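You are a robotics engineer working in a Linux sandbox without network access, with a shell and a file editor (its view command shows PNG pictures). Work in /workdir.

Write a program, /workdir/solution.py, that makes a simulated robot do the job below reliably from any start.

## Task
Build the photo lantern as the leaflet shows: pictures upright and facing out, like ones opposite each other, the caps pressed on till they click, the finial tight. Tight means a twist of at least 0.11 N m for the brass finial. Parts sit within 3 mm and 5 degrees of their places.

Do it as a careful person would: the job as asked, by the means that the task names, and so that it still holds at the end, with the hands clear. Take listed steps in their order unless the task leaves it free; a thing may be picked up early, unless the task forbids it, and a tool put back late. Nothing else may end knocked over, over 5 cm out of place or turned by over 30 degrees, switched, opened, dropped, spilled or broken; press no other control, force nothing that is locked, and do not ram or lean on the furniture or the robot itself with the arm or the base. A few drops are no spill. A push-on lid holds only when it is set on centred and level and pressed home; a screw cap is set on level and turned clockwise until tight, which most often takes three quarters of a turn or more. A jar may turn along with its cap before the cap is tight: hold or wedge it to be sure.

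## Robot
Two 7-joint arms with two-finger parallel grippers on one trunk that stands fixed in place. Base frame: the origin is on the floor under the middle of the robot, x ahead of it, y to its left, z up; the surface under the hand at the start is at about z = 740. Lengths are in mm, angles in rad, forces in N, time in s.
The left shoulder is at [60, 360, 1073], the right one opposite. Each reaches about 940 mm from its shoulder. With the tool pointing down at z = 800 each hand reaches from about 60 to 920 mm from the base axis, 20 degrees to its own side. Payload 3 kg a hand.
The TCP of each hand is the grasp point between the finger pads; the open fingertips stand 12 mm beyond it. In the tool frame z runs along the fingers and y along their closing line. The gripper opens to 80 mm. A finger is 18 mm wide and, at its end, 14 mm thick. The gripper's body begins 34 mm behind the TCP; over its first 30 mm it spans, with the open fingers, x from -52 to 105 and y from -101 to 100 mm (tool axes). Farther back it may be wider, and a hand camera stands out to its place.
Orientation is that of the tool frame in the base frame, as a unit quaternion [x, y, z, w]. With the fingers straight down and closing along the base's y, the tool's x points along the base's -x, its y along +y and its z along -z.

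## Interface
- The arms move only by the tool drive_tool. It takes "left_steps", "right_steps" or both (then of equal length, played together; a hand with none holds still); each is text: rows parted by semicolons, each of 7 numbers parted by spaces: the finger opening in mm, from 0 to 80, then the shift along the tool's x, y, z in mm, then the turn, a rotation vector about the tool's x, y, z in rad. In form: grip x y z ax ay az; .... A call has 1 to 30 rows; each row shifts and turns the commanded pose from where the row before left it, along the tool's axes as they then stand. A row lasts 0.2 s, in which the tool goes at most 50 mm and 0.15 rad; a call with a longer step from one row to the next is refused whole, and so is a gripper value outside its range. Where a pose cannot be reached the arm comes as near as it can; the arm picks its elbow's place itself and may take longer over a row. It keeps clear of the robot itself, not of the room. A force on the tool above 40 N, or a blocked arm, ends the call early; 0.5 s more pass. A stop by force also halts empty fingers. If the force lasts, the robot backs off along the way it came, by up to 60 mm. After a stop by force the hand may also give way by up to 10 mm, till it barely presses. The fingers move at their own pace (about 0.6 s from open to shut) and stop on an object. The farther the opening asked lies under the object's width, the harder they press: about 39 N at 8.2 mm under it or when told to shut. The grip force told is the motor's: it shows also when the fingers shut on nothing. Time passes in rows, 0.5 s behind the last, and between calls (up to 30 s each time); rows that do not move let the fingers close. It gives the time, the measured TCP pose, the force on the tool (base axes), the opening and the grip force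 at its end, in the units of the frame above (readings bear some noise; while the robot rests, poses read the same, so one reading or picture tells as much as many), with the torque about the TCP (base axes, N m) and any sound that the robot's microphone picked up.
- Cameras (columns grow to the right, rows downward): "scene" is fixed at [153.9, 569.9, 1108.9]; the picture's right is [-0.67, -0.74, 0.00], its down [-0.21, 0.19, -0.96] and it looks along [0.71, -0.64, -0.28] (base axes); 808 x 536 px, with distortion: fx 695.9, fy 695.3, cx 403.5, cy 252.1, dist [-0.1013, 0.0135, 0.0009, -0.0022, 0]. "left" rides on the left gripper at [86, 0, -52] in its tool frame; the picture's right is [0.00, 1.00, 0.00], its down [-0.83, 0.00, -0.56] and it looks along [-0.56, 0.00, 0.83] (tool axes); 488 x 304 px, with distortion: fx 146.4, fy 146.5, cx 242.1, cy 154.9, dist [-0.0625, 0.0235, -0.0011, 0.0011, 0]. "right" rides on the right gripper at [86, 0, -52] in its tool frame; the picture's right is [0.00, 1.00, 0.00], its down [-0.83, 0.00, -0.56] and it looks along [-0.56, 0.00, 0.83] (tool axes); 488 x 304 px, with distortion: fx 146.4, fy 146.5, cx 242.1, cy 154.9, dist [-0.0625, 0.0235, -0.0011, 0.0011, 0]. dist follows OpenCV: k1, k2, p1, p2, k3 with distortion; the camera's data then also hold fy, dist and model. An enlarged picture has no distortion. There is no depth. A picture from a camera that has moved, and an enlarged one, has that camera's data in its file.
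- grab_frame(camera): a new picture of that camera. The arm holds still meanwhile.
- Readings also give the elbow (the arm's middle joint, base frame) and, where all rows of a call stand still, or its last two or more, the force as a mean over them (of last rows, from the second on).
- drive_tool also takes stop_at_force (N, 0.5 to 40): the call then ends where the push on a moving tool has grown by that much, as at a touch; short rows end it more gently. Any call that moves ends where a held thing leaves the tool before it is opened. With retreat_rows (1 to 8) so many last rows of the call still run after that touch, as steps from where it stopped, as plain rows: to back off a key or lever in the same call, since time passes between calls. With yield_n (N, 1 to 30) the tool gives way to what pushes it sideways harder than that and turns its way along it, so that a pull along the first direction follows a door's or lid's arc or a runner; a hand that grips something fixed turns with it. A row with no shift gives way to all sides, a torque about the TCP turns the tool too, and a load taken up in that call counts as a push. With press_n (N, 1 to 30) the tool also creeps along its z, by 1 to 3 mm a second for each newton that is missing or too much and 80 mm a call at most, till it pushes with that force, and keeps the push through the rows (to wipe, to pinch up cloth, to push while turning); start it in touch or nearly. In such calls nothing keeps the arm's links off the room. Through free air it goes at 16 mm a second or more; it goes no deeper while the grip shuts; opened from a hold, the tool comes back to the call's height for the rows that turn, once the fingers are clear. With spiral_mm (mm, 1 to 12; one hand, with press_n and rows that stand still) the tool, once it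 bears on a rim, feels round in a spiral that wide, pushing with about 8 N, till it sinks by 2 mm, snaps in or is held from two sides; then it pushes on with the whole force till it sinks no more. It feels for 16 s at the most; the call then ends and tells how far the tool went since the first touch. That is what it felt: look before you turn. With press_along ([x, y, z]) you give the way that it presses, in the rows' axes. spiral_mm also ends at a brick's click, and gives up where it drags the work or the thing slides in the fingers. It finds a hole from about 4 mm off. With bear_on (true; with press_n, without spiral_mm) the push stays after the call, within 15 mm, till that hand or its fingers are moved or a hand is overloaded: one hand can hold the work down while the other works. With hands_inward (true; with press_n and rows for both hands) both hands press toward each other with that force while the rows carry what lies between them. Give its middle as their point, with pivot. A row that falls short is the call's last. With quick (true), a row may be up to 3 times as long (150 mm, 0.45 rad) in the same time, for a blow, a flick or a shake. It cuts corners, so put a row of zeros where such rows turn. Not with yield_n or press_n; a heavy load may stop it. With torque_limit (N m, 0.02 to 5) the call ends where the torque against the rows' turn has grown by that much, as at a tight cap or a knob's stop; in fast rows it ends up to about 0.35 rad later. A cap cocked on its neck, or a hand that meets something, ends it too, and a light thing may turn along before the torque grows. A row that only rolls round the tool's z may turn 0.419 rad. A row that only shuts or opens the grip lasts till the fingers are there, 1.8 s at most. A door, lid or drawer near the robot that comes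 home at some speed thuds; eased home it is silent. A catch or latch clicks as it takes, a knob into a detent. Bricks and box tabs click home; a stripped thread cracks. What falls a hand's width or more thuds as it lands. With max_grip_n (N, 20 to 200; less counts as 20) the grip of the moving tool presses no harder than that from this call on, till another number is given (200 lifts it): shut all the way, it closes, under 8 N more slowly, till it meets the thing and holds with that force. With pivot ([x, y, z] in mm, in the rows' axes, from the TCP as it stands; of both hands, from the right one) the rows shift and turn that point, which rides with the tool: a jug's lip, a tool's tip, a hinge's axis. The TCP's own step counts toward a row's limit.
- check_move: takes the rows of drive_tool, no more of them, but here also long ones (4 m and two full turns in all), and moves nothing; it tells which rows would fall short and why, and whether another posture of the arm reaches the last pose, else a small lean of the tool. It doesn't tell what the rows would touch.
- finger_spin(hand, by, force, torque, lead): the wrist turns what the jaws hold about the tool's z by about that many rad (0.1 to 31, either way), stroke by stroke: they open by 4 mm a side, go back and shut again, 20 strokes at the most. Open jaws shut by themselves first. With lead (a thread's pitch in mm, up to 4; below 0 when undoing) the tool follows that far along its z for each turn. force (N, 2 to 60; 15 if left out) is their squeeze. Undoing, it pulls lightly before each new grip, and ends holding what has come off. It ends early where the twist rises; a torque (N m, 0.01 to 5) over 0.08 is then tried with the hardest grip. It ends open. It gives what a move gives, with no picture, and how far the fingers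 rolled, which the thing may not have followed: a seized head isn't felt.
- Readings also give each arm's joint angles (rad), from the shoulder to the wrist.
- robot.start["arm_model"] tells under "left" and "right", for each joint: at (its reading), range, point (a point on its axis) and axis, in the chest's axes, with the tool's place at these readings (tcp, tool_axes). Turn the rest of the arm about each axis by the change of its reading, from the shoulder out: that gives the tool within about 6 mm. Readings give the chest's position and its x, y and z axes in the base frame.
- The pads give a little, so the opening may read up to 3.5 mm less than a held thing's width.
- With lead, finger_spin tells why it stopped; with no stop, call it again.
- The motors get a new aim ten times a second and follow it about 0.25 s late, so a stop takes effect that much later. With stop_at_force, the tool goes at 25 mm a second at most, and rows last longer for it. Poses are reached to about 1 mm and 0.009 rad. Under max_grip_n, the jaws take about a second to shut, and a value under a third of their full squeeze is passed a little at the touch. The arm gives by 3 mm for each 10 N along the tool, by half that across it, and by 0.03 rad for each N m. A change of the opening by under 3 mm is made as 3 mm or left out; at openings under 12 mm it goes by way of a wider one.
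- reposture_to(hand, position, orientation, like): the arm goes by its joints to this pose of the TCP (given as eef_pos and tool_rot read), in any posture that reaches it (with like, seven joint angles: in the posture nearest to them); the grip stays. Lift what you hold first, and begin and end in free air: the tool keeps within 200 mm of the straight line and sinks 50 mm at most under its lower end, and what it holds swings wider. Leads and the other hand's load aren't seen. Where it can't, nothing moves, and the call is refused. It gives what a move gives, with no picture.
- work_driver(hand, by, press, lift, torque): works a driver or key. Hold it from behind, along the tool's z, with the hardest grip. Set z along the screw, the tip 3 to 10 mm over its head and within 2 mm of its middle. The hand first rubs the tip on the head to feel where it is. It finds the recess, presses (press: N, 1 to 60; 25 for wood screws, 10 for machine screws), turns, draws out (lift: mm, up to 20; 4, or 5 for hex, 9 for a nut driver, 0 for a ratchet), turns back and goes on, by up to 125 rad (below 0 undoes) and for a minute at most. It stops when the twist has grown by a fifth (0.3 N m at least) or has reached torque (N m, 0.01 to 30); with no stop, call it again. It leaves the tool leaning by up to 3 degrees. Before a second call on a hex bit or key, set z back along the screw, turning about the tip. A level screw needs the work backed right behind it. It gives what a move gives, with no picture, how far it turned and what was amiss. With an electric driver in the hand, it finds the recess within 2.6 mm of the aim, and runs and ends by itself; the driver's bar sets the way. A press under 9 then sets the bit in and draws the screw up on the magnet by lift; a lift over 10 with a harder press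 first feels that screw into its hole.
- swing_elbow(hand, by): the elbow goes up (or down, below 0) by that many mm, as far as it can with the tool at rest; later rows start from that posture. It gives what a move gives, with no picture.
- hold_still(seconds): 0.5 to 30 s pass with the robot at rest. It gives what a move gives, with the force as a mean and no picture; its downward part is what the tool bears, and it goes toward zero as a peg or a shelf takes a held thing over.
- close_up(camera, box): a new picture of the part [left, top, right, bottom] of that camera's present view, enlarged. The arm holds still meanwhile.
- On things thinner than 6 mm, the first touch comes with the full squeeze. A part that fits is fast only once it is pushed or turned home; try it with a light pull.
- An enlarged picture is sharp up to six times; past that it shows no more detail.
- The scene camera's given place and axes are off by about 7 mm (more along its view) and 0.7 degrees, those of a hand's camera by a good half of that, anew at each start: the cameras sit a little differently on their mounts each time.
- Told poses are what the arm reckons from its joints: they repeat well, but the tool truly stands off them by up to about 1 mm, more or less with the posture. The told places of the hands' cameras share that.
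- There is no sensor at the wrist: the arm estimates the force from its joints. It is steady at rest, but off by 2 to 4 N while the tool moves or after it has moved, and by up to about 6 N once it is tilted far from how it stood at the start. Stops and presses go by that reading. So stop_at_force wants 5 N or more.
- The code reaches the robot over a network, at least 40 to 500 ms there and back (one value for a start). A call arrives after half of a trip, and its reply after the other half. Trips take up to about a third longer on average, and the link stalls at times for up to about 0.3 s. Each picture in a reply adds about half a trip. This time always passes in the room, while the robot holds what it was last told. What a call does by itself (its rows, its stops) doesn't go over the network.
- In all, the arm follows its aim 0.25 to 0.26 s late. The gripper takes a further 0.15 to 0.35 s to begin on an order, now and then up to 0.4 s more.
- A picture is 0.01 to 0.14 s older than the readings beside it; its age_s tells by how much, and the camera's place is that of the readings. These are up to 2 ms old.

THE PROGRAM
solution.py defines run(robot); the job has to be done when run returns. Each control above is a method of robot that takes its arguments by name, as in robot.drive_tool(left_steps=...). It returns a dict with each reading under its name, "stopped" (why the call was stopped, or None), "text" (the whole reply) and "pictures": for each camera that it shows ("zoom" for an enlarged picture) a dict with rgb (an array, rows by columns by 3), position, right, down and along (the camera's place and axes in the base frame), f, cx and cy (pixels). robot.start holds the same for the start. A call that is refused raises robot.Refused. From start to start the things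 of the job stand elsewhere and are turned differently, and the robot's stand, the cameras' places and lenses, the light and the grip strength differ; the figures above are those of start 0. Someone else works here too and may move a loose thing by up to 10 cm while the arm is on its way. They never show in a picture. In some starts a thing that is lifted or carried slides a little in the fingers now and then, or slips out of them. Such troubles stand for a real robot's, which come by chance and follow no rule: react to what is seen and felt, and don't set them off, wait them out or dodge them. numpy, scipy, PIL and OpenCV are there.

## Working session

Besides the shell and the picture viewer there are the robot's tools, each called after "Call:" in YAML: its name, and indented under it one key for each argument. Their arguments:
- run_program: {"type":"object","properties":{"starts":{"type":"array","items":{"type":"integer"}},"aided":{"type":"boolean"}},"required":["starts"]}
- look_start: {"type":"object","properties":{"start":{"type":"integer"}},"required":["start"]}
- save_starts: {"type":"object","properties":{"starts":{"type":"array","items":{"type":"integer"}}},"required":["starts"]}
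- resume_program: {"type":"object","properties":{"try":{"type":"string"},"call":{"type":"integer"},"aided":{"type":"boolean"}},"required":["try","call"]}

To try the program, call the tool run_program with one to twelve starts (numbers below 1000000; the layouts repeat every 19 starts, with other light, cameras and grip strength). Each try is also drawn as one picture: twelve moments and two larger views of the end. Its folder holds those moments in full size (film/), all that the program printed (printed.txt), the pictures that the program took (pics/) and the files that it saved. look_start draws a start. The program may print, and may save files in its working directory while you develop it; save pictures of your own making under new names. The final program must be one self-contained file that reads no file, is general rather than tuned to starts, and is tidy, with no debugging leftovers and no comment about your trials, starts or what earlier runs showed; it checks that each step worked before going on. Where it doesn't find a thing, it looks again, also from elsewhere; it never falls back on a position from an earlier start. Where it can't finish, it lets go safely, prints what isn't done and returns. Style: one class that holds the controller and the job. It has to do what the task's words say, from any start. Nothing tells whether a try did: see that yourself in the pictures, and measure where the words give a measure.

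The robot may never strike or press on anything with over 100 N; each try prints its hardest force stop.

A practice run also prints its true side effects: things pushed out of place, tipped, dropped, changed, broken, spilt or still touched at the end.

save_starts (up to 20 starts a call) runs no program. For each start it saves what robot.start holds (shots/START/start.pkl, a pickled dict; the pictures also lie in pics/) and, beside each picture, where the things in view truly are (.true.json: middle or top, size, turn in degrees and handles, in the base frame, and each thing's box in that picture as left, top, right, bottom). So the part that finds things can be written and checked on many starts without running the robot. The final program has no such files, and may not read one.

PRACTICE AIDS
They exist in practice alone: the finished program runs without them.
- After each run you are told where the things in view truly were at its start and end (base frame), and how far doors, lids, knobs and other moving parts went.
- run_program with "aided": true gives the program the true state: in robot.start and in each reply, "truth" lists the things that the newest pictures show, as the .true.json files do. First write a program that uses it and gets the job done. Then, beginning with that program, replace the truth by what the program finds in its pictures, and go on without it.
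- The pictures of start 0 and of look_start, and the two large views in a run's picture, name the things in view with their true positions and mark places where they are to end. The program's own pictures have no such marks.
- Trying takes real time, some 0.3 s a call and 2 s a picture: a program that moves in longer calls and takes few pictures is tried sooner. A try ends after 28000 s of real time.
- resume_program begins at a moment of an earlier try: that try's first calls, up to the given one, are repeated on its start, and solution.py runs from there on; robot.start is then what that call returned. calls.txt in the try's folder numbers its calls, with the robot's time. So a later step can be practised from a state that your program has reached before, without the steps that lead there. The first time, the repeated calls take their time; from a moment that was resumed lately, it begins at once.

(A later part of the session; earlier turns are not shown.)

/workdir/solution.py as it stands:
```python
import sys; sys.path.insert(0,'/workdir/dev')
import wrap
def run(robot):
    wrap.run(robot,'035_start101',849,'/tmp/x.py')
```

```bash
cd /workdir/dev && cat p1_geo.py p2_shapes.py
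```

```text
"""Builds the photo lantern of the leaflet with two arms and three cameras."""
import contextlib
import functools
import itertools
import math
from types import SimpleNamespace as Record

import cv2
import numpy as np
from scipy import ndimage
from scipy.optimize import linear_sum_assignment
from scipy.spatial import KDTree
from scipy.spatial.distance import cdist
from scipy.spatial.transform import Rotation

UP = np.array([0.0, 0.0, 1.0])
DEG = math.pi / 180


# ---------------------------------------------------------------- poses

def pose(at=(0, 0, 0), turn=(0, 0, 0)):
    """4x4 pose from a place and a rotation vector."""
    T = np.eye(4)
    T[:3, :3] = cv2.Rodrigues(np.array(turn, float))[0]
    T[:3, 3] = at
    return T


def upright(x, y, z, yaw=0.0):
    return pose((x, y, z), (0, 0, yaw))


def inv(T):
    U = np.eye(4)
    U[:3, :3] = T[:3, :3].T
    U[:3, 3] = -T[:3, :3].T @ T[:3, 3]
    return U


def place(T, points):
    return np.asarray(points, float) @ T[:3, :3].T + T[:3, 3]


def raised(T, height):
    return pose((0, 0, height)) @ T


def turn_of(T):
    return Rotation.from_matrix(T[:3, :3]).as_rotvec()


def yaw_of(T):
    return math.atan2(T[1, 0], T[0, 0])


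def lean_of(T):
    return math.acos(min(1.0, max(-1.0, T[2, 2])))


def heading_of(T):
    """Which way a pose's z axis leans."""
    return math.atan2(T[1, 2], T[0, 2])


def gap(A, B):
    """Distance and angle between two poses."""
    D = inv(A) @ B
    return float(np.linalg.norm(D[:3, 3])), float(np.linalg.norm(turn_of(D)))


def wrap(angle, period=2 * math.pi):
    return (angle + period / 2) % period - period / 2


def unit(v):
    v = np.asarray(v, float)
    return v / np.maximum(np.linalg.norm(v, axis=-1, keepdims=True), 1e-9)


def tool_pose(at, yaw=0.0, tilt=0.0):
    """Fingers down, the camera looking along the heading yaw; tilt swings the fingers ahead."""
    return upright(*at, yaw) @ pose(turn=(0, math.pi - tilt, 0))


# ---------------------------------------------------------------- solids and their edges

DARK, PALE, WARM, PLAIN = (-1, 0, 0), (1, 0, 0), (0, 1, 0), (0, 0, 0)


def loft(profile, tone, square=False, at=(0, 0), depth=None, solid=True, rims=None, sides=None):
    """A round or square body from its (z, half width) profile, with the edges a camera sees.

    rims and sides pick the profile's corners and stretches that show as edges (all by default).
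    """
    part = Record(planes=[], cones=[], lines=[], rings=[], walls=[], tone=np.array(tone, np.float32))
    x, y = at

    def corners(z, r):
        return [(x + a * r, y + b * (depth or r), z) for a, b in ((1, 1), (-1, 1), (-1, -1), (1, -1))]

    for i, (z, r) in enumerate(profile):
        if rims is None or i in rims:
            if square:
                c = corners(z, r)
                part.lines += zip(c, c[1:] + c[:1])
            else:
                part.rings.append((x, y, z, r))
    for i, ((z0, r0), (z1, r1)) in enumerate(zip(profile, profile[1:])):
        if z1 <= z0:
            continue
        if sides is None or i in sides:
            if square:
                part.lines += zip(corners(z0, r0), corners(z1, r1))
            else:
                part.walls.append((x, y, z0, r0, z1, r1))
        if solid:
            k = (r1 - r0) / (z1 - z0)
            r = r0 - k * z0
            ky, ry = (0, depth) if depth else (k, r)
            part.planes.append([(0, 0, -1, -z0), (0, 0, 1, z1), (1, 0, -k, r + x), (-1, 0, -k, r - x),
                                (0, 1, -ky, ry + y), (0, -1, -ky, ry - y)])
            part.cones.append((x, y, 1e3, 0) if square else (x, y, r, k))
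    return part


def block(x, y, z, tone=PLAIN, edges=False):
    """A box given by its three spans."""
    shown = None if edges else ()
    return loft([(h, (x[1] - x[0]) / 2) for h in z], tone, True, (sum(x) / 2, sum(y) / 2),
                (y[1] - y[0]) / 2, rims=shown, sides=shown)


def merge(*parts):
    """One part, of the first one's tone."""
    whole = loft([], parts[0].tone)
    for key in ("planes", "cones", "lines", "rings", "walls"):
        setattr(whole, key, [item for part in parts for item in getattr(part, key)])
    return whole


def blocked(parts, eye, points, margin=0.0, reach=1.0):
    """Whether the rays from eye through points meet the parts before reach (1: at the point)."""
    planes = np.array([p for part in parts for p in part.planes], float).reshape(-1, 6, 4)
    cones = np.array([c for part in parts for c in part.cones], float).reshape(-1, 4)
    ray = points - eye
    room = planes[..., 3] - margin - planes[..., :3] @ eye
    rate = (ray @ planes[..., :3].reshape(-1, 3).T).reshape(len(ray), -1, 6)
    t = room / np.where(np.abs(rate) < 1e-9, 1e-9, rate)
    enter = np.maximum(np.where(rate <= -1e-9, t, 0).max(axis=2), 0)
    leave = np.minimum(np.where(rate > -1e-9, t, reach).min(axis=2), reach)
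    off = eye[:2] - cones[:, :2]
    radius = cones[:, 2] - margin + cones[:, 3] * eye[2]
    grow = ray[:, 2:] * cones[:, 3]
    a = (ray[:, :2] ** 2).sum(axis=1)[:, None] - grow ** 2
    b = ray[:, :2] @ off.T - grow * radius
    c = (off ** 2).sum(axis=1) - radius ** 2
    middle = np.clip(-b / np.where(np.abs(a) < 1e-9, 1e-9, a), enter, np.maximum(enter, leave))
    least = np.min([(a * s + 2 * b) * s + c for s in (enter, middle, leave)], axis=0)
    return ((enter < leave) & (least < 0)).any(axis=1)


def edge_points(part, eye, step):
    """Points and directions along a part's edges and along its round walls' outlines."""
    lines = list(part.lines)
    for x, y, z0, r0, z1, r1 in part.walls:
        away = math.hypot(eye[0] - x, eye[1] - y)
        ratio = (r0 + (r1 - r0) * (eye[2] - z0) / (z1 - z0)) / max(away, 1e-6)
        if abs(ratio) < 1:
            for sign in (1, -1):
                a = math.atan2(eye[1] - y, eye[0] - x) + sign * math.acos(ratio)
                lines.append([(x + r * math.cos(a), y + r * math.sin(a), z) for z, r in ((z0, r0), (z1, r1))])
    points, ways = [np.zeros((0, 3))], [np.zeros((0, 3))]
    for a, b in np.array(lines, float).reshape(-1, 2, 3):
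        n = max(1, int(np.linalg.norm(b - a) / step))
        points.append(a + np.outer((np.arange(n) + 0.5) / n, b - a))
        ways.append(np.tile(unit(b - a), (n, 1)))
    for x, y, z, r in part.rings:
        a = np.linspace(0, 2 * math.pi, max(12, int(2 * math.pi * r / step)), endpoint=False)
        points.append(np.c_[x + r * np.cos(a), y + r * np.sin(a), np.full(len(a), z)])
        ways.append(np.c_[-np.sin(a), np.cos(a), np.zeros(len(a))])
    return np.vstack(points), np.vstack(ways)


def outline(shape, eye, step):
    """A shape's edge points seen from eye, their directions, and the colour step expected across each."""
    found = []
    for part in shape:
        points, ways = edge_points(part, eye, step)
        sight = unit(points - eye)
        across = np.cross(sight, ways)
        keep = np.linalg.norm(across, axis=1) > 0.25
        keep &= ~blocked(shape, eye, points - 0.4 * sight, 0.12) if keep.any() else keep
        points, ways, across = points[keep], ways[keep], unit(across[keep])
        if not len(points):
            continue
        side = np.zeros(len(points))
        keep = np.ones(len(points), bool)
        if part.planes:
            plus, minus, far_plus, far_minus = (blocked([part], eye, points + d * across, reach=9.0)
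                                                for d in (0.15, -0.15, 1.2, -1.2))
            side = plus * 1.0 - minus
            keep = (side != 0) | (far_plus & far_minus)
        found.append((points[keep], ways[keep], side[keep, None] * part.tone))
    if not found:
        return np.zeros((0, 3)), np.zeros((0, 3)), np.zeros((0, 3))
    return tuple(np.vstack(column) for column in zip(*found))


# ---------------------------------------------------------------- the kit and the hands (mm)

ROD = 45.0
CORNERS = [(ROD, ROD), (ROD, -ROD), (-ROD, ROD), (-ROD, -ROD)]
DECK, POCKET_FLOOR, ROD_TOP = 24.0, 20.0, 128.0
POST_TOP = POCKET_FLOOR + 92
FRAME_TOP = POST_TOP + 8
NECK_TOP = FRAME_TOP + 38
CAP_TOP, GROOVE = 15.2, 14.0

SHAPES = {
    "base": [merge(loft([(2, 64), (DECK, 64)], WARM, True, rims=[1]),
                   *[loft([(DECK, 9.75)], WARM, True, at) for at in CORNERS]),
             merge(loft([(DECK, 23.9), (31.3, 23.9)], DARK), loft([(31.3, 19.75)], DARK)),
             *[loft([(DECK, 2.5), (ROD_TOP - 1.5, 2.5), (ROD_TOP, 1.5)], PLAIN, at=at, rims=[2], sides=[0])
               for at in CORNERS]],
    "light": [loft([(1.5, 18.9), (22.4, 18.55)], PALE, rims=[1]), loft([(1.5, 18.7)], PLAIN),
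              loft([(22.5, 2), (28.5, 3.7), (39.5, 0.6)], PLAIN, rims=[], sides=[1])],
    "tube": [merge(loft([(0, 28), (70, 28)], PALE), loft([(70, 24.9)], PALE))],
    "post": [loft([(0, 8.3), (3, 9.1), (89, 9.1), (92, 8.3)], DARK, True, rims=[0, 3])],
    "pane": [block((-1.2, 1.2), (-39.4, 39.4), (0, 86), edges=True)],
    "frame": [merge(*[block(x, y, (0, 8), WARM) for wide, bar in [((-58, 58), (33, 58)), ((-58, 58), (-58, -33))]
                      for x, y in ((wide, bar), (bar, wide))],
                    loft([(0, 58), (8, 58)], WARM, True, solid=False), loft([(8, 33), (0, 33)], WARM, True),
                    *[loft([(8, 3.05)], WARM, at=at) for at in CORNERS])],
    "cap": [loft([(0, 7.4), (12.2, 7.4), (CAP_TOP, 4)], PLAIN)],
    "roof": [merge(loft([(0, 30.5), (2, 32), (7, 32), (7, 36.5), (10.2, 36.5), (30, 11)], DARK, True,
                        rims=[0, 3, 4], sides=[3, 4]),
                   loft([(30, 10.8), (45.2, 10.8)], DARK, rims=[1])),
             loft([(45.2, 2.9), (53.2, 2.9)], PLAIN, rims=[])],
    "finial": [loft([(0, 12), (10.2, 12), (10.2, 9.3), (13.3, 4), (19.2, 7.3), (26.3, 3.7)], PLAIN,
                    rims=[0, 1, 5], sides=[0, 4])],
    "rack": [block((-64.5, 64.5), (-108, 108), (-8, 0), WARM, True),
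             *[block(sorted((x + 1.6 * s, x + 12 * s)), (-108, 108), (0, GROOVE), edges=True)
               for x in (-45, 45) for s in (1, -1)]],
    "board": [block((-28, 28), (-28, 28), (-12, 0)), loft([(0, 2.5), (20, 2.5)], PLAIN)],
    "leaflet": [block((0, 2), (-225, 225), (0, 300))],
}
SHAPES["dog"] = SHAPES["hills"] = SHAPES["pane"]
LEAFLET_LEAN = 0.45

CAMERA_MOUNT = pose((86, 0, -52))
CAMERA_MOUNT[:3, :3] = Rotation.from_matrix([[0, -0.8268, -0.5625], [1, 0, 0], [0, -0.5625, 0.8268]]).as_matrix()
FINGER_TIP = 11.5


def hand_boxes(opening):
    """The hand in the tool frame as boxes of x, y and z spans; the first four are the fingers."""
    w = opening / 2
    fingers = [((-x, x), sorted((s * (w + near), s * (w + far))), z) for s in (1, -1)
               for x, near, far, z in ((9, 0, 14.5, (-6, FINGER_TIP)), (10.5, 7, 26, (-34, -6)))]
    return np.array(fingers + [((-21, 21), (-102, 102), (-60, -34)), ((-31, 31), (-102, 102), (-105, -60)),
                               ((-53, -25), (-30, 30), (-97, -52)), ((25, 80), (-6, 6), (-105, -66)),
                               ((72, 108), (-15, 15), (-90, -46)), ((-48, 48), (-48, 48), (-260, -105))], float)


def finger_depth(tilt):
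    """How far the fingers reach below the TCP at a tilt in degrees."""
    return FINGER_TIP * math.cos(tilt * DEG) + 9 * abs(math.sin(tilt * DEG))


def hand_corners(opening):
    return np.array([corner for box in hand_boxes(opening) for corner in itertools.product(*box)])


def hand_shape(opening, own_view):
    """What of a hand can hide things from its own camera, or from another one."""
    return [block(*box) for box in hand_boxes(opening)[:4 if own_view else None]]


def finger_marks(opening):
    """The two faces of each dark finger pad that a hand's camera sees, with their clear edges."""
    parts = []
    for s in (1, -1):
        def at(x, y, z):
            return x, s * (opening / 2 + y), z
        front = block((8.75, 8.8), sorted((s * opening / 2, s * (opening / 2 + 9.45))), (-6.3, 9.2), DARK)
        front.lines = [(at(8.8, 9.45, -4.5), at(8.8, 9.45, 8)), (at(8.8, 2, 9.2), at(8.8, 8, 9.2))]
        back = block((-8.1, 8.8), sorted((s * opening / 2, s * (opening / 2 + 8.1))), (-6.3, -6.25), DARK)
        back.lines = [(at(7, 8.1, -6.3), at(-7, 8.1, -6.3)), (at(-8.1, 1.5, -6.3), at(-8.1, 7, -6.3))]
        parts += [front, back]
    return parts


def skin(shape):
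    """Points all over a shape's surface, for clearance checks."""
    points = [edge_points(part, np.array([0.0, 0.0, 1e4]), 4.0)[0] for part in shape]
    for part in shape:
        for planes, (x, y, r, k) in zip(np.array(part.planes, float), part.cones):
            z0, z1 = -planes[0, 3], planes[1, 3]
            step = 4.0 if z1 - z0 < 150 else 12.0
            for z in np.linspace(z0, z1, 2 + int((z1 - z0) / step)):
                if r < 1e3:
                    layer = loft([(z, r + k * z)], PLAIN, at=(x, y))
                else:
                    layer = loft([(z, planes[2, 3] - x - planes[2, 2] * z)], PLAIN, True, (x, y),
                                 planes[4, 3] - y - planes[4, 2] * z)
                points.append(edge_points(layer, None, step + 2)[0])
    return np.vstack(points)


SKINS = {kind: skin(shape) for kind, shape in SHAPES.items()}
MIDDLES = {kind: (points.min(axis=0) + points.max(axis=0)) / 2 for kind, points in SKINS.items()}


def resting(kind, lean):
    """The pose of a thing that rests at this lean, with its middle over the origin."""
    T = pose(turn=(0, lean * DEG, 0))
    return pose((*-place(T, MIDDLES[kind])[:2], -place(T, SKINS[kind])[:, 2].min(initial=0))) @ T


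def box_distance(boxes, points, way):
    """Least distance from boxes to points that pass by them along a way; below zero inside one."""
    spans, points = boxes.transpose(1, 2, 0)[..., None].astype(np.float32), points.T.astype(np.float32)
    ahead = np.maximum(spans[2] - points[2], 0)
    outside = [np.abs(at + ahead * float(rate) - (low + high) / 2) - (high - low) / 2
               for at, rate, (low, high) in zip(points, way / way[2], spans)]
    worst = float(functools.reduce(np.maximum, outside).min(initial=math.inf))
    return worst if worst < 0 else math.sqrt(sum(np.maximum(d, 0) ** 2 for d in outside).min(initial=math.inf))
```

```bash
cd /workdir/dev && cat wrap.py build.py && cat /tmp/t4.py && ls ../runs | tail -30 && ls ../runs/035_start101 ../runs/037_start101 | head -60
```

```text
import os;os.environ['OMP_NUM_THREADS']=os.environ['OPENBLAS_NUM_THREADS']='1'
import pickle,time,os,sys,traceback,inspect,importlib.util,glob
spec=importlib.util.spec_from_file_location('job','/workdir/dev/job.py');job=importlib.util.module_from_spec(spec);spec.loader.exec_module(job)
globals().update({k:v for k,v in vars(job).items() if not k.startswith('__') and k!='run'})
np.set_printoptions(precision=2,suppress=True,linewidth=200)
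def draw(view,items,name=''):
    im=view.rgb[:,:,::-1].astype(np.uint8).copy()
    for s,T in items:
        sc=scan_edges(Record(view=view,shape=s.shape,T=T,moves=[],others=s.others),{},.5)
        if sc is None:continue
        for p,t in zip(sc.pixels,sc.outer):cv2.circle(im,tuple(np.rint(p*8).astype(int)),6,(0,255,0) if t else (255,0,255),-1,cv2.LINE_AA,3)
    im=cv2.resize(im,(488,308),interpolation=cv2.INTER_AREA) if im.shape[1]>500 else im
    cv2.putText(im,name,(3,14),0,.5,(0,255,255),1);return im
class Proxy:
    def __init__(s,r,n=0):s._r=r;s.n=n;s.start=r.start;s.Refused=r.Refused;s.f=open('log.txt','a');s.t0=time.time();s.truth=None;s.rec=None
    def record(s,name,k,r):
        if isinstance(s._r,Replay):return
        if s.rec is None:
            p=f'/workdir/rec/{time.time():.0f}_{os.getpid()}.pkl';s.rec=open(p,'wb');open('rec.txt','w').write(p);pickle.dump(dict(s.start),s.rec)
        pickle.dump((s.n,name,k,r),s.rec);s.rec.flush()
    def log(s,*a):print(*a,file=s.f,flush=True)
    def __getattr__(s,name):
        def f(**k):
            r=getattr(s._r,name)(**k);s.n+=1;s.record(name,k,r)
            if r.get('truth'):s.truth=r['truth']
            if name in('close_up','grab_frame'):return r
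            h=k.get('hand') or ('left' if 'left_steps' in k else 'right' if 'right_steps' in k else None)
            who='<'.join(x.function for x in inspect.stack(0)[1:7] if x.function not in('call','drive','go','run','build','f','advance','put_in','main'))
            o={a:b for a,b in k.items() if not a.endswith('_steps') and a not in('hand','press_along')}
            if h and h+'_eef_pos' in r:
                s.log(f"#{s.n} t{r['t']} {h[0]} {who} n{k.get(h+'_steps','').count(';')+1} {o or ''} p{r[h+'_eef_pos']} F{r[h+'_wrist_force']} Mz{r[h+'_ft_torque'][2]} w{r[h+'_width']}/{r[h+'_grip_force']} q{r[h+'_joint angles'][3]:.2f},{r[h+'_joint angles'][6]:.2f}".replace(', ',','),(r['stopped'] or '')[:90],{a[:60]:b for a,b in r.items() if not a.startswith(('left_','right_','chest','left j','right j','stopped')) and a not in('t','text','stopped','pictures','truth')} or '')
                if name!='drive_tool' or (r['stopped'] and 'as was asked' not in r['stopped']) or 'press_n' in k:s.log('    TEXT',' | '.join(l for l in r['text'].split('\n') if not l.startswith(('left_','right_','chest','t:','truth','left joints','right joints'))))
            elif name!='hold_still':s.log(f'#{s.n} {name} {who}',r['text'][:600])
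            return r
        return f
class Dev(job.LanternBuilder):
    nfit=0
    def log(s,*a):s.robot.log(*a)
    def judge(s,sightings,values):
        sup=super().judge(sightings,values);st=[x.function for x in inspect.stack(0)[1:4]]
        if 'find' in st or 'pin_down' in st or 'make_out' in st or 'make_out_pane' in st:return sup
        if 'find_base' in st:s.log(f'  base? {sup:.2f}',moved(sightings[0],values)[:2,3]);return sup
        s.nfit+=1;V={}
        for x in sightings:V.setdefault(id(x.view),[]).append(x)
        ims=[draw(L[0].view,[(x,moved(x,values)) for x in L],f'{s.nfit} {st[0]}<{st[1]} '+' '.join(f'{x.share:.2f}' for x in L)) for L in list(V.values())[:6]]
        os.makedirs('fits',exist_ok=True);cv2.imwrite(f'fits/{s.nfit:04d}.jpg',np.hstack([cv2.resize(i,(488,308)) for i in ims]),[1,88])
        s.log(f'  fit{s.nfit} {st[0]}<{st[1]} {sup:.2f}',' '.join(f'{x.view.camera[0]}{x.share:.2f}/{x.count}' for x in sightings[:15]),' '.join(f'{k}={v*[1,1,1,1e3,1e3,1e3]}' for k,v in values.items() if v.any()))
        return sup
    def take_stock(s,*a,**k):
        r=super().take_stock(*a,**k)
        s.log('STOCK',' '.join(f"{t.kind}({t.T[0,3]:.0f},{t.T[1,3]:.0f},{t.T[2,3]:.0f},{yaw_of(t.T)/DEG:.0f}|{getattr(t,'merit',0):.2f})" for t in s.things if t.kind!='board'));return r
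    def choose(s,kind):
        t0=time.time();p=super().choose(kind)
        if not p:return p
        h=p.hand;T=p.thing.T@p.take
        s.log(f'PLAN {kind} {h.name} cost {p.cost:.1f} from {p.thing.T[:3,3]} seat {p.seat[:3,3]} tilt {math.asin(-p.grip[2,0])/DEG:.0f} spot {p.grip[:3,3]} yaw {s.twist(h,T)[0]/DEG:.0f}>{s.twist(h,p.put)[0]/DEG:.0f} stretch {s.stretch(h,T):.0f} {s.stretch(h,p.put):.0f} lean {math.asin(T[2,1])/DEG:.0f} ({time.time()-t0:.1f}s)');return p
    def make_out_pane(s,*a):return s.make_out(*a)
    def make_out(s,g,views):
        kind,at=g.kind,middle_of(g);t0=time.time();pickle.dump((g,at,views,s.things,s.table,s.greys,s.handled),open(f'look{s.robot.n}.pkl','wb'));t=(super().make_out_pane if kind in PANES else super().make_out)(g,views)
        if t:T,sup=s.locate(t,views,1,.02,lean=.01,slack=.7,unseen=50)
        s.log('MADE OUT',kind,'at',at,'call',s.robot.n,t and f'{t.kind} {middle_of(t)} face {-t.T[:3,0]} lean {lean_of(t.T)/DEG:.0f} head {math.atan2(t.T[1,2],t.T[0,2])/DEG:.0f} sup {sup:.2f} fit{s.nfit}',f'{time.time()-t0:.0f}s');return t
    def plan_move(s,thing):
        if inspect.stack(0)[1].function=='make_room':
            p=super().plan_move(thing);s.log(f'  if {middle_of(thing).round()} base {s.base.T[:2,3].round()}: {p.cost:.0f}');return p
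        if hasattr(s.robot,'start'):pickle.dump({k:v for k,v in vars(s).items() if k not in('robot','state','remedies')},open(f'setup{s.robot.n}.pkl','wb'))
        t0=time.time();p=super().plan_move(thing)
        if p.cost==math.inf:s.log('SETUP none',thing.kind);return p
        h=p.hand;T=thing.T@p.take;P=p.put;tl=lambda T:f'yaw {s.twist(h,T)[0]/DEG:.0f} tilt {math.asin(-T[2,0])/DEG:.0f} at {T[:3,3]} str {s.stretch(h,T):.0f} bend {s.bend(h,T)/DEG:.0f}'
        s.log(f'SETUP {thing.kind} {h.name} cost {p.cost:.1f} {tl(T)} > {tl(P)} lean {lean_of(p.origin)/DEG:.0f} {p.host and p.host.kind} ({time.time()-t0:.0f}s)');return p
    def rake(s,thing,hand,tool,shift):
        s.log('SETUP rake',thing.kind,f'{hand.name} at {tool[:3,3]} yaw {s.twist(hand,tool)[0]/DEG:.0f} tilt {math.asin(-tool[2,0])/DEG:.0f} by {shift}')
        if hasattr(s.robot,'start'):super().rake(thing,hand,tool,shift)
    def note_aim(s,hand,aim):
        T=s.tool(hand);super().note_aim(hand,aim);s.log('    aim',np.round(T[:3,3]-aim[:3,3],1),np.rint(turn_of(T@inv(aim))*1e3),f'{hand.doubt[0,0]**.5:.2f}')
    def off_seat(s,plan,T):
        r=super().off_seat(plan,T);w=inspect.stack(0)[1].function
        if getattr(s,'_l',None)!=r:s.log(f'  off<{w} {r[0]:.2f} {r[1]:.2f} {r[2]*1e3:.1f}')
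        s._l=r;return r
    nset=0;skip=()
    def report(s,text):
        s.log('REPORT',text,'| call',s.robot.n);s.nset+=1
        if s.drops is None or 'Setback' not in text:print(text)
        if s.drops is not None and s.nset>=4 and 'Setback' in text:
            k=next(kind for kind in STEPS if s.lacking(kind));s.skip=(*s.skip,k);s.nset=0;s.log('GIVEUP',k);print('gave up',k)
    def drag(s,t,shift):
        s.log('WAY',t[0].kind,shift)
        if hasattr(s.robot,'start'):super().drag(t,shift)
    def advance(s,kind):
        d={k:v for k,v in vars(s).items() if k not in('robot','remedies')};d['state']={k:v for k,v in s.state.items() if k!='pictures'}
        pickle.dump(d,open(f'state{s.robot.n}.pkl','wb'));s.log(f'==== {kind} call {s.robot.n} real {time.time()-s.robot.t0:.0f} cpu {time.process_time():.0f}')
        super().advance(kind);s.nset=0
    drops=None;until=None
    def drive(s,hand,rows,**o):
        while s.drops and s.drops[0][0] in s.skip:s.drops.pop(0)
        if s.drops and hand.load and hand.load.kind==s.drops[0][0] and hand.plan.host is s.base and [x.function for x in inspect.stack(0)[2:4]]==['travel','line_up']:
            kind,skip,f=s.drops[0]
            if len(rows)<5:pass
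            elif skip:s.drops[0]=(kind,skip-1,f)
            else:
                s.drops.pop(0);k=max(1,int(f*(len(rows)-2)));s.log('DROP',kind,k,'of',len(rows))
                text=';'.join(' '.join(f'{v:.6f}' for v in(0 if i<k-1 else min(80,KIT[kind].width+12),*r)) for i,r in enumerate(rows[:min(k+2,30)]+[STILL]*2)[:30]) if 0 else ';'.join(' '.join(f'{v:.6f}' for v in(0 if i<k-1 else min(80,KIT[kind].width+12),*r)) for i,r in enumerate((rows[:k+1]+[STILL]*2)[:30]))
                s.call('drive_tool',**{hand.name+'_steps':text});s.forget_aim(hand);hand.grip=min(80,KIT[kind].width+12);rows=[STILL]
        return super().drive(hand,rows,**o)
    def lacking(s,kind):
        if kind in s.skip:return 0
        if s.until and STEPS.index(kind)>STEPS.index(s.until):return 0
        return super().lacking(kind)
    resumed=False
    def get_ready(s):
        if s.resumed:s.resumed=False;return
        super().get_ready()
    def back_off(s):
        if not s.resumed:super().back_off()
def upgrade(b):
    if not hasattr(b,'underlays'):b.underlays=[item('frame',t.T) for t in b.loose('frame')]
    b.remedies=[]
def run(robot,resume=None,n=0,fn=None):
    start=int(os.getcwd().split('start')[-1].split('/')[0].split('_')[0]);until=None
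    if isinstance(resume,dict):
        resume,n,until=resume[start];resume=f'{resume}_start{start}'
    if resume:
        b=Dev.__new__(Dev);vars(b).update(pickle.load(open(glob.glob(f'/workdir/runs/{resume}/state{n}.pkl')[0],'rb')));b.robot=Proxy(robot,n);b.resumed=True;upgrade(b);[b.forget_aim(h) for h in b.hands if not hasattr(h,'aim')];[setattr(t,'T',pose(t.T[:3,3],turn_of(t.T))) for t in b.things]
    else:b=Dev(Proxy(robot))
    try:
        if fn and fn.endswith('.drops'):
            c=eval(open(fn).read());c=c.get(start,c.get(0)) if not resume else c['r']
            b.drops,b.until=list(c[0]),c[1];b.build()
        elif fn:
            g=dict(globals());exec(open(fn).read(),g);g['main'](b)
        else:
            if until:b.drops,b.until=[],until
            b.build()
    except Exception:
        b.log(traceback.format_exc());print(traceback.format_exc()[-500:])
    b.log(f'END real {time.time()-b.robot.t0:.0f} cpu {time.process_time():.0f}')

class End(Exception):pass
class Replay:
    replay=True;Refused=KeyError
    def __init__(s,run,n):
        s.f=open(open(glob.glob(f'/workdir/runs/{run}/rec.txt')[0]).read(),'rb');s.start=pickle.load(s.f);s.n=n;s.last=10**9
    def __getattr__(s,name):
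        def f(**k):
            while True:
                try:n,nm,kk,r=pickle.load(s.f)
                except EOFError:raise End()
                if n>s.n:break
            s.n=n
            if nm!=name or n>s.last:raise End(f'{n} {nm} {name}')
            return r
        return f
def replay(run,n,cls=None,last=10**9):
    os.makedirs('/workdir/runs/rep',exist_ok=True);os.system('rm -rf /workdir/runs/rep/*');os.chdir('/workdir/runs/rep');cls=cls or Dev;R=Replay(run,n);R.last=last
    if n:
        b=cls.__new__(cls);vars(b).update(pickle.load(open(glob.glob(f'/workdir/runs/{run}/state{n}.pkl')[0],'rb')));b.robot=Proxy(R,n);b.resumed=True
    else:b=cls(Proxy(R))
    try:b.build()
    except End as e:print('END',e)
    except job.Setback as e:print('Setback',e)
    return b
import sys
src=''.join(open(f'/workdir/dev/{f}.py').read() for f in('p1_geo','p2_shapes','p3_fit','p4_find','p5_job'))
open('/workdir/dev/job.py','w').write(src)
if len(sys.argv)>1 and sys.argv[1]=='final':open('/workdir/solution.py','w').write(src)
else:open('/workdir/solution.py','w').write("import sys; sys.path.insert(0,'/workdir/dev')\nimport wrap\ndef run(robot):\n    wrap.run(robot,%s)\n"%', '.join(sys.argv[1:]))
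import sys;sys.path.insert(0,'/workdir/dev')
from wrap import *
class L:
    n=0
    def log(s,*a):print('   ',*a,flush=True)
seen=[]
for f in sorted(sum([glob.glob('/workdir/runs/'+a+'.pkl') for a in sys.argv[1:]],[])):
    b=Dev.__new__(Dev);vars(b).update(pickle.load(open(f,'rb')));b.robot=L();upgrade(b);b.failed=[]
    for t in [t for t in b.loose(*RESTS) if has_fallen(t) and KIT[t.kind].waist]:
        key=(f.split('/')[3],t.kind,middle_of(t))
        if any(k[:2]==key[:2] and math.dist(k[2],key[2])<6 for k in seen):continue
        seen.append(key)
        print(f[14:],t.kind,middle_of(t).round(),round(lean_of(t.T)/DEG),'head',round(heading_of(t.T)/DEG),'base',b.base.T[:2,3].round())
        p=b.plan_move(t);t0=time.time()
        if p.cost==math.inf:
            try:b.make_room(t)
            except job.Setback as e:print(e)
            print(f'{time.time()-t0:.0f}s')
028_start5
029_start1
029_start101
029_start102
029_start104
029_start106
029_start112
029_start116
029_start117
029_start119
029_start15
030_start15
031_start15
032_start101
032_start104
032_start106
032_start116
032_start119
032_start15
033_start101
033_start104
033_start106
033_start116
033_start119
033_start15
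034_start101
035_start101
036_start101
037_start101
rep
../runs/035_start101:
calls.txt
film
film.png
fits
log.txt
look709.pkl
look738.pkl
look767.pkl
look798.pkl
look829.pkl
look860.pkl
pics
printed.txt
rec.txt
setup709.pkl
setup738.pkl
setup767.pkl
setup798.pkl
setup829.pkl
setup860.pkl
solution.py
state699.pkl
state787.pkl
state818.pkl
state849.pkl

../runs/037_start101:
calls.txt
film
film.png
log.txt
look860.pkl
pics
printed.txt
rec.txt
solution.py
```

```bash
cd /workdir/dev && cat p3_fit.py p4_find.py; cat virt.py
```

```text
# ---------------------------------------------------------------- fitting shapes to pictures

def make_view(picture, camera, tool_at=None):
    """An undistorted picture with its camera's told pose and its light, warmth and green channels."""
    told, tool = pose(picture["position"]), None
    told[:3, :3] = Rotation.from_matrix(np.array([picture[k] for k in ("right", "down", "along")]).T).as_matrix()
    if tool_at is not None:
        tool = told @ inv(CAMERA_MOUNT)
        tool[:3, 3] = tool_at
        told = tool @ CAMERA_MOUNT
    rgb = picture["rgb"].astype(np.float32)
    mix = np.array([[1 / 3, 1 / 3, 1 / 3], [0.5, 0, -0.5], [-0.25, 0.5, -0.25]], np.float32)
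    return Record(camera=camera, told=told, T=told, tool=tool, f=picture["f"], rgb=rgb,
                  centre=np.array([picture["cx"], picture["cy"]]), size=np.array(rgb.shape[1::-1]),
                  channels=cv2.GaussianBlur(rgb @ mix.T, (0, 0), 0.8))


def project(view, points):
    """Pixels and depths of points in the base frame."""
    local = place(inv(view.T), points)
    depth = local[..., 2]
    return view.centre + view.f * local[..., :2] / np.maximum(depth, 1.0)[..., None], depth


def sample(image, pixels):
    pixels = pixels.astype(np.float32)
    return cv2.remap(image, pixels[..., 0], pixels[..., 1], cv2.INTER_LINEAR, borderMode=cv2.BORDER_REPLICATE)


def sighting(view, shape, T, moves, others=()):
    """A shape expected at T in a view. moves: (unknown's name, its frame, sign); others may hide it."""
    return Record(view=view, shape=shape, T=T, moves=list(moves), others=list(others))


def moved(s, values):
    T = s.T
    for name, frame, sign in s.moves:
        step = pose(values[name][:3], values[name][3:])
        T = frame @ (step if sign > 0 else inv(step)) @ inv(frame) @ T
    return pose(T[:3, 3], turn_of(T))


def scan_edges(s, values, radius):
    """How strong an edge the picture shows at each pixel across the shape's expected edges."""
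    view, T = s.view, moved(s, values)
    eye = view.T[:3, 3]
    scale = view.f / max(np.linalg.norm(T[:3, 3] - eye), 60.0)
    local, ways, tone = outline(s.shape, place(inv(T), eye), max(0.7, 7 / scale))
    points = place(T, local)
    pixels, depth = project(view, points)
    keep = (depth > 20) & (pixels > 4).all(axis=1) & (pixels < view.size - 5).all(axis=1)
    for shape, U in s.others:
        if keep.any():
            back = inv(U)
            ends = points[keep] - 2.5 * unit(points[keep] - eye)
            keep[keep] = ~blocked(shape, place(back, eye), place(back, ends), -0.3)
    if keep.sum() < 3:
        return None
    local, points, pixels, depth, tone = local[keep], points[keep], pixels[keep], depth[keep], tone[keep]
    along = unit(project(view, points + 0.1 * ways[keep] @ T[:3, :3].T)[0] - pixels)
    normal = np.c_[-along[:, 1], along[:, 0]]
    reach = np.maximum(radius * view.f / depth, 2.0)
    half = int(min(reach.max(), 120)) + 3
    offsets = np.arange(-half, half + 1)
    line = pixels[:, None] + offsets[None, :, None] * normal[:, None]
    profile = np.mean([sample(view.channels, line + d * along[:, None]) for d in (-2.5, -1.2, 0, 1.2, 2.5)], axis=0)
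    slope = np.gradient(profile, axis=1)
    signed = np.maximum((slope * tone[:, None]).sum(axis=2), 0)
    strength = np.where(tone.any(axis=1)[:, None], signed, np.linalg.norm(slope, axis=2))
    return Record(sighting=s, local=local, pixels=pixels, normal=normal, reach=reach, offsets=offsets,
                  strength=strength, scale=view.f / depth, outer=tone.any(axis=1))


def edge_slopes(scan, values, columns):
    """The edges' present offsets in pixels, and how these change with each unknown."""
    s = scan.sighting
    points = place(moved(s, values), scan.local)
    pixels, depth = project(s.view, points)
    ray = (pixels - s.view.centre) / s.view.f
    push = np.c_[scan.normal, -(scan.normal * ray).sum(axis=1)] @ s.view.T[:3, :3].T * (s.view.f / depth)[:, None]
    J = np.zeros((len(points), 6 * len(columns)))
    for name, frame, sign in s.moves:
        k = 6 * columns.index(name)
        J[:, k:k + 3] += sign * push @ frame[:3, :3]
        J[:, k + 3:k + 6] += sign * np.cross(points - frame[:3, 3], push) @ frame[:3, :3]
    return ((pixels - scan.pixels) * scan.normal).sum(axis=1), J


def pick_edges(scan):
    """For each edge point the offset of the likeliest edge in the picture, and how clear that is."""
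    g, rows = scan.strength, np.arange(len(scan.strength))
    peak = (g >= np.roll(g, 1, axis=1)) & (g > np.roll(g, -1, axis=1))
    nearness = scan.offsets / scan.reach[:, None]
    merit = np.where(peak & (np.abs(nearness) <= 1), g / (g + 12) * np.exp(-0.7 * nearness ** 2), 0)
    merit[:, [0, -1]] = 0
    k = np.clip(merit.argmax(axis=1), 1, g.shape[1] - 2)
    before, best, after = g[rows, k - 1], g[rows, k], g[rows, k + 1]
    offset = scan.offsets[k] + np.clip(0.5 * (after - before) / np.maximum(2 * best - before - after, 1e-6), -1, 1)
    return offset, np.where(merit.max(axis=1) > 0, best ** 2 / (best ** 2 + 3.0 ** 2), 0)


def vote(sightings, values, name, spans, radius):
    """Set one unknown to the point of a grid (spans: axis -> (half width, step)) with most edge support."""
    columns = list(values)
    axes = [np.arange(-int(w / d), int(w / d) + 1) * d for w, d in spans.values()]
    grid = np.array(list(itertools.product(*axes)), np.float32)
    support = np.zeros(len(grid))
    for s in sightings:
        scan = scan_edges(s, values, radius)
        if scan is None:
            continue
        J = edge_slopes(scan, values, columns)[1][:, [6 * columns.index(name) + axis for axis in spans]]
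        blur = 0.4 * np.abs(J * [d for _, d in spans.values()]).max(axis=1).mean()
        clear = ndimage.maximum_filter1d(scan.strength / (scan.strength + 8), 1 + 2 * int(blur), axis=1)
        clear = ndimage.gaussian_filter1d(clear, max(blur, 0.7), axis=1)
        some = np.arange(0, len(J), 1 + len(J) // 400)
        k = np.clip(np.rint(grid @ J[some].T).astype(int) - scan.offsets[0], 0, len(scan.offsets) - 1)
        support += clear[some, k].sum(axis=1) * len(J) / len(some)
    values[name][list(spans)] += grid[support.argmax()]


def refine(sightings, values, spreads, radii, slack=0.4):
    """Robust least squares of the unknowns (six numbers each, with these prior spreads) on the edges.

    Leaves in each sighting how many edge points it has and what share of them lie within slack mm of an edge.
    """
    columns = [name for name in values if any(name == move[0] for s in sightings for move in s.moves)]
    spread = np.maximum(np.concatenate([spreads[name] for name in columns]), 1e-7)
    x = np.concatenate([values[name] for name in columns])
    H = np.eye(len(x))
    for radius in radii:
        scans = [scan for scan in (scan_edges(s, values, radius) for s in sightings) if scan is not None]
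        picks = [pick_edges(scan) for scan in scans]
        for s in sightings:
            s.count, s.share = 0, 0.0
        for tolerance in (0.5, 0.3, 0.2):
            H, g = np.eye(len(x)), -x / spread
            for scan, (offset, clarity) in zip(scans, picks):
                now, J = edge_slopes(scan, values, columns)
                miss = offset - now
                weight = clarity / (1 + (miss / np.maximum(tolerance * scan.reach, 0.6)) ** 2) / 2.0 ** 2
                J = J * spread
                H += J.T @ (J * weight[:, None])
                g += J.T @ (miss * weight)
                good = (np.abs(miss) < np.maximum(slack * scan.scale, 1.0)) & (clarity > 0.3)
                counted = scan.outer if scan.outer.sum() >= 10 else np.ones(len(good), bool)
                scan.sighting.count, scan.sighting.share = int(counted.sum()), float(good[counted].mean())
            x = x + np.linalg.solve(H, g) * spread
            values.update({name: x[6 * i:6 * i + 6].copy() for i, name in enumerate(columns)})
    doubt = np.sqrt(np.diag(np.linalg.inv(H))) * spread
    return {name: doubt[6 * i:6 * i + 6] for i, name in enumerate(columns)}


def support_of(sightings, blind=0.0, unseen=0):
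    """The share of the expected edges, and so many more, that the pictures bear out; blind if next to none shows."""
    total = sum(s.count for s in sightings)
    return sum(s.count * s.share for s in sightings) / (total + unseen) if total >= 12 else blind


# ---------------------------------------------------------------- finding things by their colours

WORK_X, WORK_Y, CELL = (530.0, 1060.0), (-470.0, 470.0), 2.0


def circle(r, z, n=8):
    return [(r * math.cos(a), r * math.sin(a), z) for a in np.arange(n) * 2 * math.pi / n]


def square(r, z, along=(-0.8, 0.0, 0.8)):
    return [p for a in along for p in ((r, a * r, z), (-r, a * r, z), (a * r, r, z), (a * r, -r, z))]


def sheet(ys, zs, lean=0.0):
    return [(z * math.sin(lean), y, z * math.cos(lean)) for y in ys for z in zs]


# For each kind: the height of its foot over the table, the turns to try, and where colours are (+) or are not (-).
LOOKS = {
    "base": (0, np.arange(-45, 45, 6), [("wood", 1, square(58, 24) + square(32, 24, [0])), ("dark", 0.5, circle(22, 28)),
                                       ("wood", -0.7, square(72, 24))]),
    "frame": (8, np.arange(-45, 45, 6), [("wood", 1, square(53, 8) + square(38, 8)), ("wood", -0.6, square(66, 8)),
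                                        ("wood", -0.8, square(20, 8))]),
    "roof": (0, np.arange(-45, 45, 6), [("dark", 1, square(31, 12) + square(18, 24)), ("dark", -0.9, square(44, 8))]),
    "post": (12, [0], [("dark", 1, [p for z in (8, 28, 48, 68, 88) for p in circle(4, z, 4)]),
                       ("dark", -0.5, [p for z in (16, 48, 80) for p in circle(20, z)]),
                       ("dark", -0.3, [(0, 0, 110)]), ("wood", 0.5, circle(14, 0))]),
    "cap": (0, [0], [("brass", 1, circle(3.5, 8)), ("brass", -0.8, circle(15, 8)), ("wood", -0.8, circle(18, 8))]),
    "finial": (0, [0], [("brass", 1, circle(9.5, 4) + circle(3, 20, 4)), ("wood", -0.8, circle(26, 8))]),
    "light": (0, [0], [("pale", 1, circle(15, 22) + circle(9, 22)), ("pale", -0.9, circle(30, 16))]),
    "tube": (0, [0], [("pale", 1, circle(26.5, 70, 16)), ("pale", -0.6, circle(35, 70, 16)), ("wood", -1, circle(18, 40)),
                      ("pale", -0.3, circle(19, 70))]),
    "hills": (8, np.arange(-42, 43, 7), [("sky", 0.5, sheet((-35, 0, 20, 35), (72, 82))),
                                        ("green", 0.5, sheet((-35, -12, 12, 35), (20, 32))),
                                        ("sky", -0.4, sheet((-45, 45), (64, 80)) + sheet((-20, 20), [94])),
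                                        ("green", -0.4, sheet((-45, 45), (20, 32)) + sheet((-20, 20), [8]))]),
    "dog": (8, np.arange(-42, 43, 7), [("pink", 0.7, sheet([-36], (64, 72, 82)) + sheet((-24, -12, 0, 36), [84])),
                                      ("dark", 0.3, sheet((-32, 34), (24, 40))), ("pale", 0.2, sheet((-8, 4), (20, 32))),
                                      ("pink", -0.5, sheet((-45, 45), (64, 80)) + sheet((-20, 20), [94]))]),
    "leaflet": (0, np.arange(-20, 21, 4), [("pale", 1, sheet(range(-200, 201, 25), (5, 12, 40), LEAFLET_LEAN)),
                                          ("pale", -1, sheet(range(-200, 201, 25), [-10], 1.5)),
                                          ("pale", -0.3, sheet((-225, 225), (12, 40), LEAFLET_LEAN))]),
}

# For what may have fallen: its colour, and the leans at which it comes to rest on the bare table.
RESTS = {"light": ("pale", (0, 90, 138)), "tube": ("pale", (0, 90)), "post": ("dark", (0, 90)), "frame": ("wood", (0,)),
         "cap": ("brass", (0, 90, 180)), "roof": ("dark", (0, 126)), "finial": ("brass", (0, 90, 117)),
         "dog": ("print", (5, 45, 90)), "hills": ("print", (5, 45, 90))}
PANE_FACE = sheet((-34, -17, 0, 17, 34), (5, 24, 43, 62, 81))
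PANE_RIM = sheet((-45, 45), (5, 24, 43, 62, 81)) + sheet((-34, -17, 0, 17, 34), (-5, 91))


def fallen_look(kind, lean):
    """The like of a LOOKS entry for a thing that rests on the table at this lean."""
    if not lean:
        return 0, *LOOKS[kind][1:]
    colour, points = RESTS[kind][0], place(resting(kind, lean), SKINS[kind])
    low, high, middle = points.min(axis=0) - 10, points.max(axis=0) + 10, points.mean(axis=0)
    inside = middle + 0.75 * (points[::len(points) // 30] - middle)
    outside = [(x, y, middle[2]) for x in (low[0], 0, high[0]) for y in (low[1], 0, high[1]) if x or y]
    return 0, np.arange(0, 360, 15), [(colour, 1, inside), (colour, -0.7, outside), ("wood", -0.5 * (colour == "brass"), outside)]


def colours(rgb):
    """How much each pixel is of each colour, from its values as multiples of the table's own."""
    r, g, b = np.moveaxis(rgb, 2, 0)
    light, whole = rgb.mean(axis=2), rgb.sum(axis=2) + 0.3
    warmth, greenness = (r - b) / whole, (g - (r + b) / 2) / whole

    def above(value, low, high):
        return np.clip((value - low) / (high - low), 0, 1).astype(np.float32)

    maps = dict(wood=above(warmth, 0.10, 0.18) * above(greenness, -0.06, -0.03) * above((r - g) / whole, 0.0, 0.03),
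                brass=above((g - b) / whole, 0.11, 0.18) * above((r - g) / whole, 0.0, 0.03),
                dark=above(-light, -0.72, -0.55) * above(-np.abs(warmth), -0.2, -0.12),
                pale=above(light, 1.15, 1.4) * above(-np.abs(warmth), -0.16, -0.1),
                green=above(greenness, 0.05, 0.1) * above((g - r) / whole, 0.0, 0.04),
                sky=above(-warmth, 0.03, 0.08) * above(light, 0.7, 0.9),
                pink=above((r - g) / whole, 0.04, 0.08) * above(-(g - b) / whole, -0.06, -0.03))
    return dict(maps, print=np.max([maps[name] for name in ("pale", "green", "sky", "pink")], axis=0))


def unmasked(view, things):
    """Where a hand's view shows neither the fingers nor these things."""
    free = np.ones(view.rgb.shape[:2], np.float32)
    fingers = [place(view.tool, list(itertools.product(*box))) for box in hand_boxes(view.opening)[:4]]
    for points in fingers + [place(thing.T, SKINS[thing.kind]) for thing in things]:
        pixels, depth = project(view, points)
        if (depth > 10).any():
            cv2.fillConvexPoly(free, cv2.convexHull(pixels[depth > 10].astype(np.int32)), 0.0)
    return free


def colour_plan(views, table, masked):
    """Views from one place, laid on the table's plane and told apart by colour, without the masked things."""
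    origin, size = np.array([WORK_X[0] - 80, WORK_Y[0] - 180]), (650, 400)
    y, x = np.meshgrid(np.arange(size[0]) * CELL + origin[1], np.arange(size[1]) * CELL + origin[0])
    ground = np.stack([x, y, np.full_like(x, table)], axis=-1)
    total, weight = np.zeros(x.shape + (3,)), np.zeros(x.shape)
    for view in views:
        pixels, depth = project(view, ground)
        inside = (depth > 20) & (pixels > 1).all(axis=2) & (pixels < view.size - 2).all(axis=2)
        share = inside * sample(unmasked(view, masked), pixels) * view.f ** 2
        total += share[..., None] * sample(cv2.GaussianBlur(view.rgb, (0, 0), 0.7), pixels)
        weight += share
    seen = weight > 1
    rgb = total / np.maximum(weight, 1)[..., None]
    top = seen & (x > 570) & (x < 920) & (np.abs(y) < 400)
    top = rgb[top if top.sum() > 500 else seen] + 1
    light = top.mean(axis=1, keepdims=True)
    grey = np.median(top / light, axis=0) * np.median(light)
    maps = {name: share * seen for name, share in dict(colours(rgb / grey), seen=np.ones_like(x, np.float32)).items()}
    return Record(views=views, eye=views[0].T[:3, 3], table=table, origin=origin, grey=grey, maps=maps)


def propose(plans, kind, count, look=None):
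    """The likeliest places of a kind of thing in some colour plans, as (score, pose); near views count most."""
    foot, turns, probes = look or LOOKS[kind]
    pad = 120
    nx, ny = (int((span[1] - span[0]) / CELL) for span in (WORK_X, WORK_Y))
    corner = np.array([WORK_X[0], WORK_Y[0]])
    cells = corner + CELL * np.moveaxis(np.indices((nx + 2 * pad, ny + 2 * pad)) - pad, 0, 2)
    nearness = [((((cells - plan.eye[:2]) / 300) ** 2).sum(axis=2) + 1).astype(np.float32) ** -1.5 for plan in plans]

    def lifted(plan, colour, z):
        k = (plan.eye[2] - plan.table) / max(plan.eye[2] - plan.table - z, 20.0)
        shift = (plan.eye[:2] + k * (corner - pad * CELL - plan.eye[:2]) - plan.origin) / CELL
        return cv2.warpAffine(plan.maps[colour], np.array([[k, 0, shift[1]], [0, k, shift[0]]]),
                              cells.shape[1::-1], flags=cv2.INTER_LINEAR | cv2.WARP_INVERSE_MAP)

    @functools.lru_cache(64)
    def level(colour, z):
        shown, seen = (sum(w * lifted(plan, c, z) for plan, w in zip(plans, nearness)) for c in (colour, "seen"))
        return shown / (seen + 1e-4)

    best, best_turn = np.full((nx, ny), -9.0, np.float32), np.zeros((nx, ny))
    for turn in np.array(turns) * DEG:
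        score = np.zeros((nx, ny), np.float32)
        for colour, weight, points in probes:
            for x, y, z in place(upright(0, 0, foot, turn), points):
                i, j = pad + round(x / CELL), pad + round(y / CELL)
                score += weight / len(points) * level(colour, 2 * round(z / 2))[i:i + nx, j:j + ny]
        best_turn[score > best] = turn
        best = np.maximum(best, score)
    best = cv2.GaussianBlur(best, (0, 0), 0.8)
    found = []
    while len(found) < count and best.max() > 0.2:
        i, j = np.unravel_index(best.argmax(), best.shape)
        found.append((float(best[i, j]), upright(*cells[pad + i, pad + j], plans[0].table + foot, best_turn[i, j])))
        cv2.circle(best, (int(j), int(i)), int(max(np.abs(SKINS[kind][:, :2]).max() * 0.8, 20) / CELL), -9.0, -1)
    return found


def probe(view, turns, places, probes):
    """The score of colour probes in a view with colour maps, for each of many turns and places."""
    score = 0
    for colour, weight, points in probes:
        pixels = project(view, np.array(points) @ turns.transpose(0, 2, 1) + places[:, None])[0]
        score += weight * sample(view.maps[colour], pixels).mean(axis=1)
    return score


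def search_pane(kind, views, at, table):
    """The rough pose of a pane that lies any way round near a place: a random search that narrows on its colours."""
    luck, middle = np.random.default_rng(0), MIDDLES[kind]
    probes = [("print", 1, PANE_FACE), ("print", -1, PANE_RIM), ("dark", 0.6 * (kind == "dog"), PANE_FACE)]
    turns = Rotation.from_quat(luck.normal(size=(20000, 4))).as_matrix()
    middles = luck.uniform((*(at[:2] - 50), table), (*(at[:2] + 50), table + 70), (len(turns), 3))
    for spread in 0.65 ** np.arange(8):
        middles[:, 2] = np.maximum(middles[:, 2], table + np.abs(turns[:, 2]) @ SKINS[kind].std(axis=0))
        best = np.argsort(-sum(probe(view, turns, middles - turns @ middle, probes) for view in views))[:200]
        found = pose(middles[best[0]], Rotation.from_matrix(turns[best[0]]).as_rotvec()) @ pose(-middle)
        best = np.repeat(best, 25)
        turns = turns[best] @ Rotation.from_rotvec(luck.normal(0, 0.2 * spread, (len(best), 3))).as_matrix()
        middles = middles[best] + luck.normal(0, 7 * spread, (len(best), 3))
    return found


def spun(kind, T, turn):
    """The pose, turned about the thing's middle."""
    return T @ pose(MIDDLES[kind], turn) @ pose(-MIDDLES[kind])


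def tell_pane(guess, T, views):
    """Of both kinds and a pane's four like poses, what the views show; among equals, the nearest to a guess."""
    def merit(option):
        kind, U = option
        sides = [LOOKS[kind][2] if place(inv(U), view.T[:3, 3])[0] < 0 else [("pale", 1, PANE_FACE)] for view in views]
        score = sum(probe(view, U[None, :3, :3], U[None, :3, 3], side)[0] for view, side in zip(views, sides))
        return score - 0.04 * gap(U, guess.T)[1] + 0.2 * (kind == guess.kind)

    return max(((kind, spun(kind, T, math.pi * axis)) for kind in ("dog", "hills") for axis in np.eye(4, 3)), key=merit)


import sys,os;os.environ['OMP_NUM_THREADS']=os.environ['OPENBLAS_NUM_THREADS']='1';sys.path[:0]=['/workdir/dev','/tmp']
import pickle,math,numpy as np
LAY=pickle.load(open('/workdir/dev/layouts.pkl','rb'))
def make(M,L):
    b=M.LanternBuilder.__new__(M.LanternBuilder);name,things,b.table,sh=LAY[L]
    b.things=[M.item(k,M.pose(T[:3,3],M.turn_of(T))) for k,T in things if k in M.SKINS];b.base=b.all_of('base')[0];b.failed=[];b.drawn=set();b.remedies=[];b.handled=None
    b.hands=[M.Record(name=n,side=s,shoulder=p,load=None,grip=80.) for n,s,p in zip(('left','right'),(1,-1),sh)]
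    b.underlays=[M.item('frame',t.T) for t in b.loose('frame')]
    if len(b.all_of('rack'))!=1:
        P=b.loose(*M.PANES);b.things=[t for t in b.things if t.kind!='rack']+[M.item('rack',M.upright(*np.mean([p.T[:3,3] for p in P],axis=0),np.median([M.yaw_of(p.T) for p in P])))]
    b.ways=[]
    def drag(movers,shift):
        b.ways.append(f'{movers[0].kind}{np.round(shift[:2]).astype(int)}')
        for m in movers:m.T=M.pose(shift)@m.T
    b.drag=drag
    return b
def step(M,b,kind):
    if kind=='frame' and b.allot('finial')[0]>=1000:b.draw_in('finial',1000)
    p=b.choose(kind)
    if p:t=p.thing;t.T=b.base.T@p.seat;t.seat=p.seat;t.fast=True
    return p
if __name__=='__main__':
    Ms=[__import__(n) for n in sys.argv[2:]]
    for L in sorted(LAY)[int(sys.argv[1])::2]:
        res=[]
        for M in Ms:
            b=make(M,L);c=[]
            for kind in M.STEPS:
                for i in range(M.KIT[kind].count):
                    p=step(M,b,kind);c.append(f'{p.cost:.0f}' if p else 'X')
            res.append(' '.join(c+b.ways))
        print(L,res[0],*[('\n   ->'+r) for r in res[1:] if r!=res[0]],flush=True)
```

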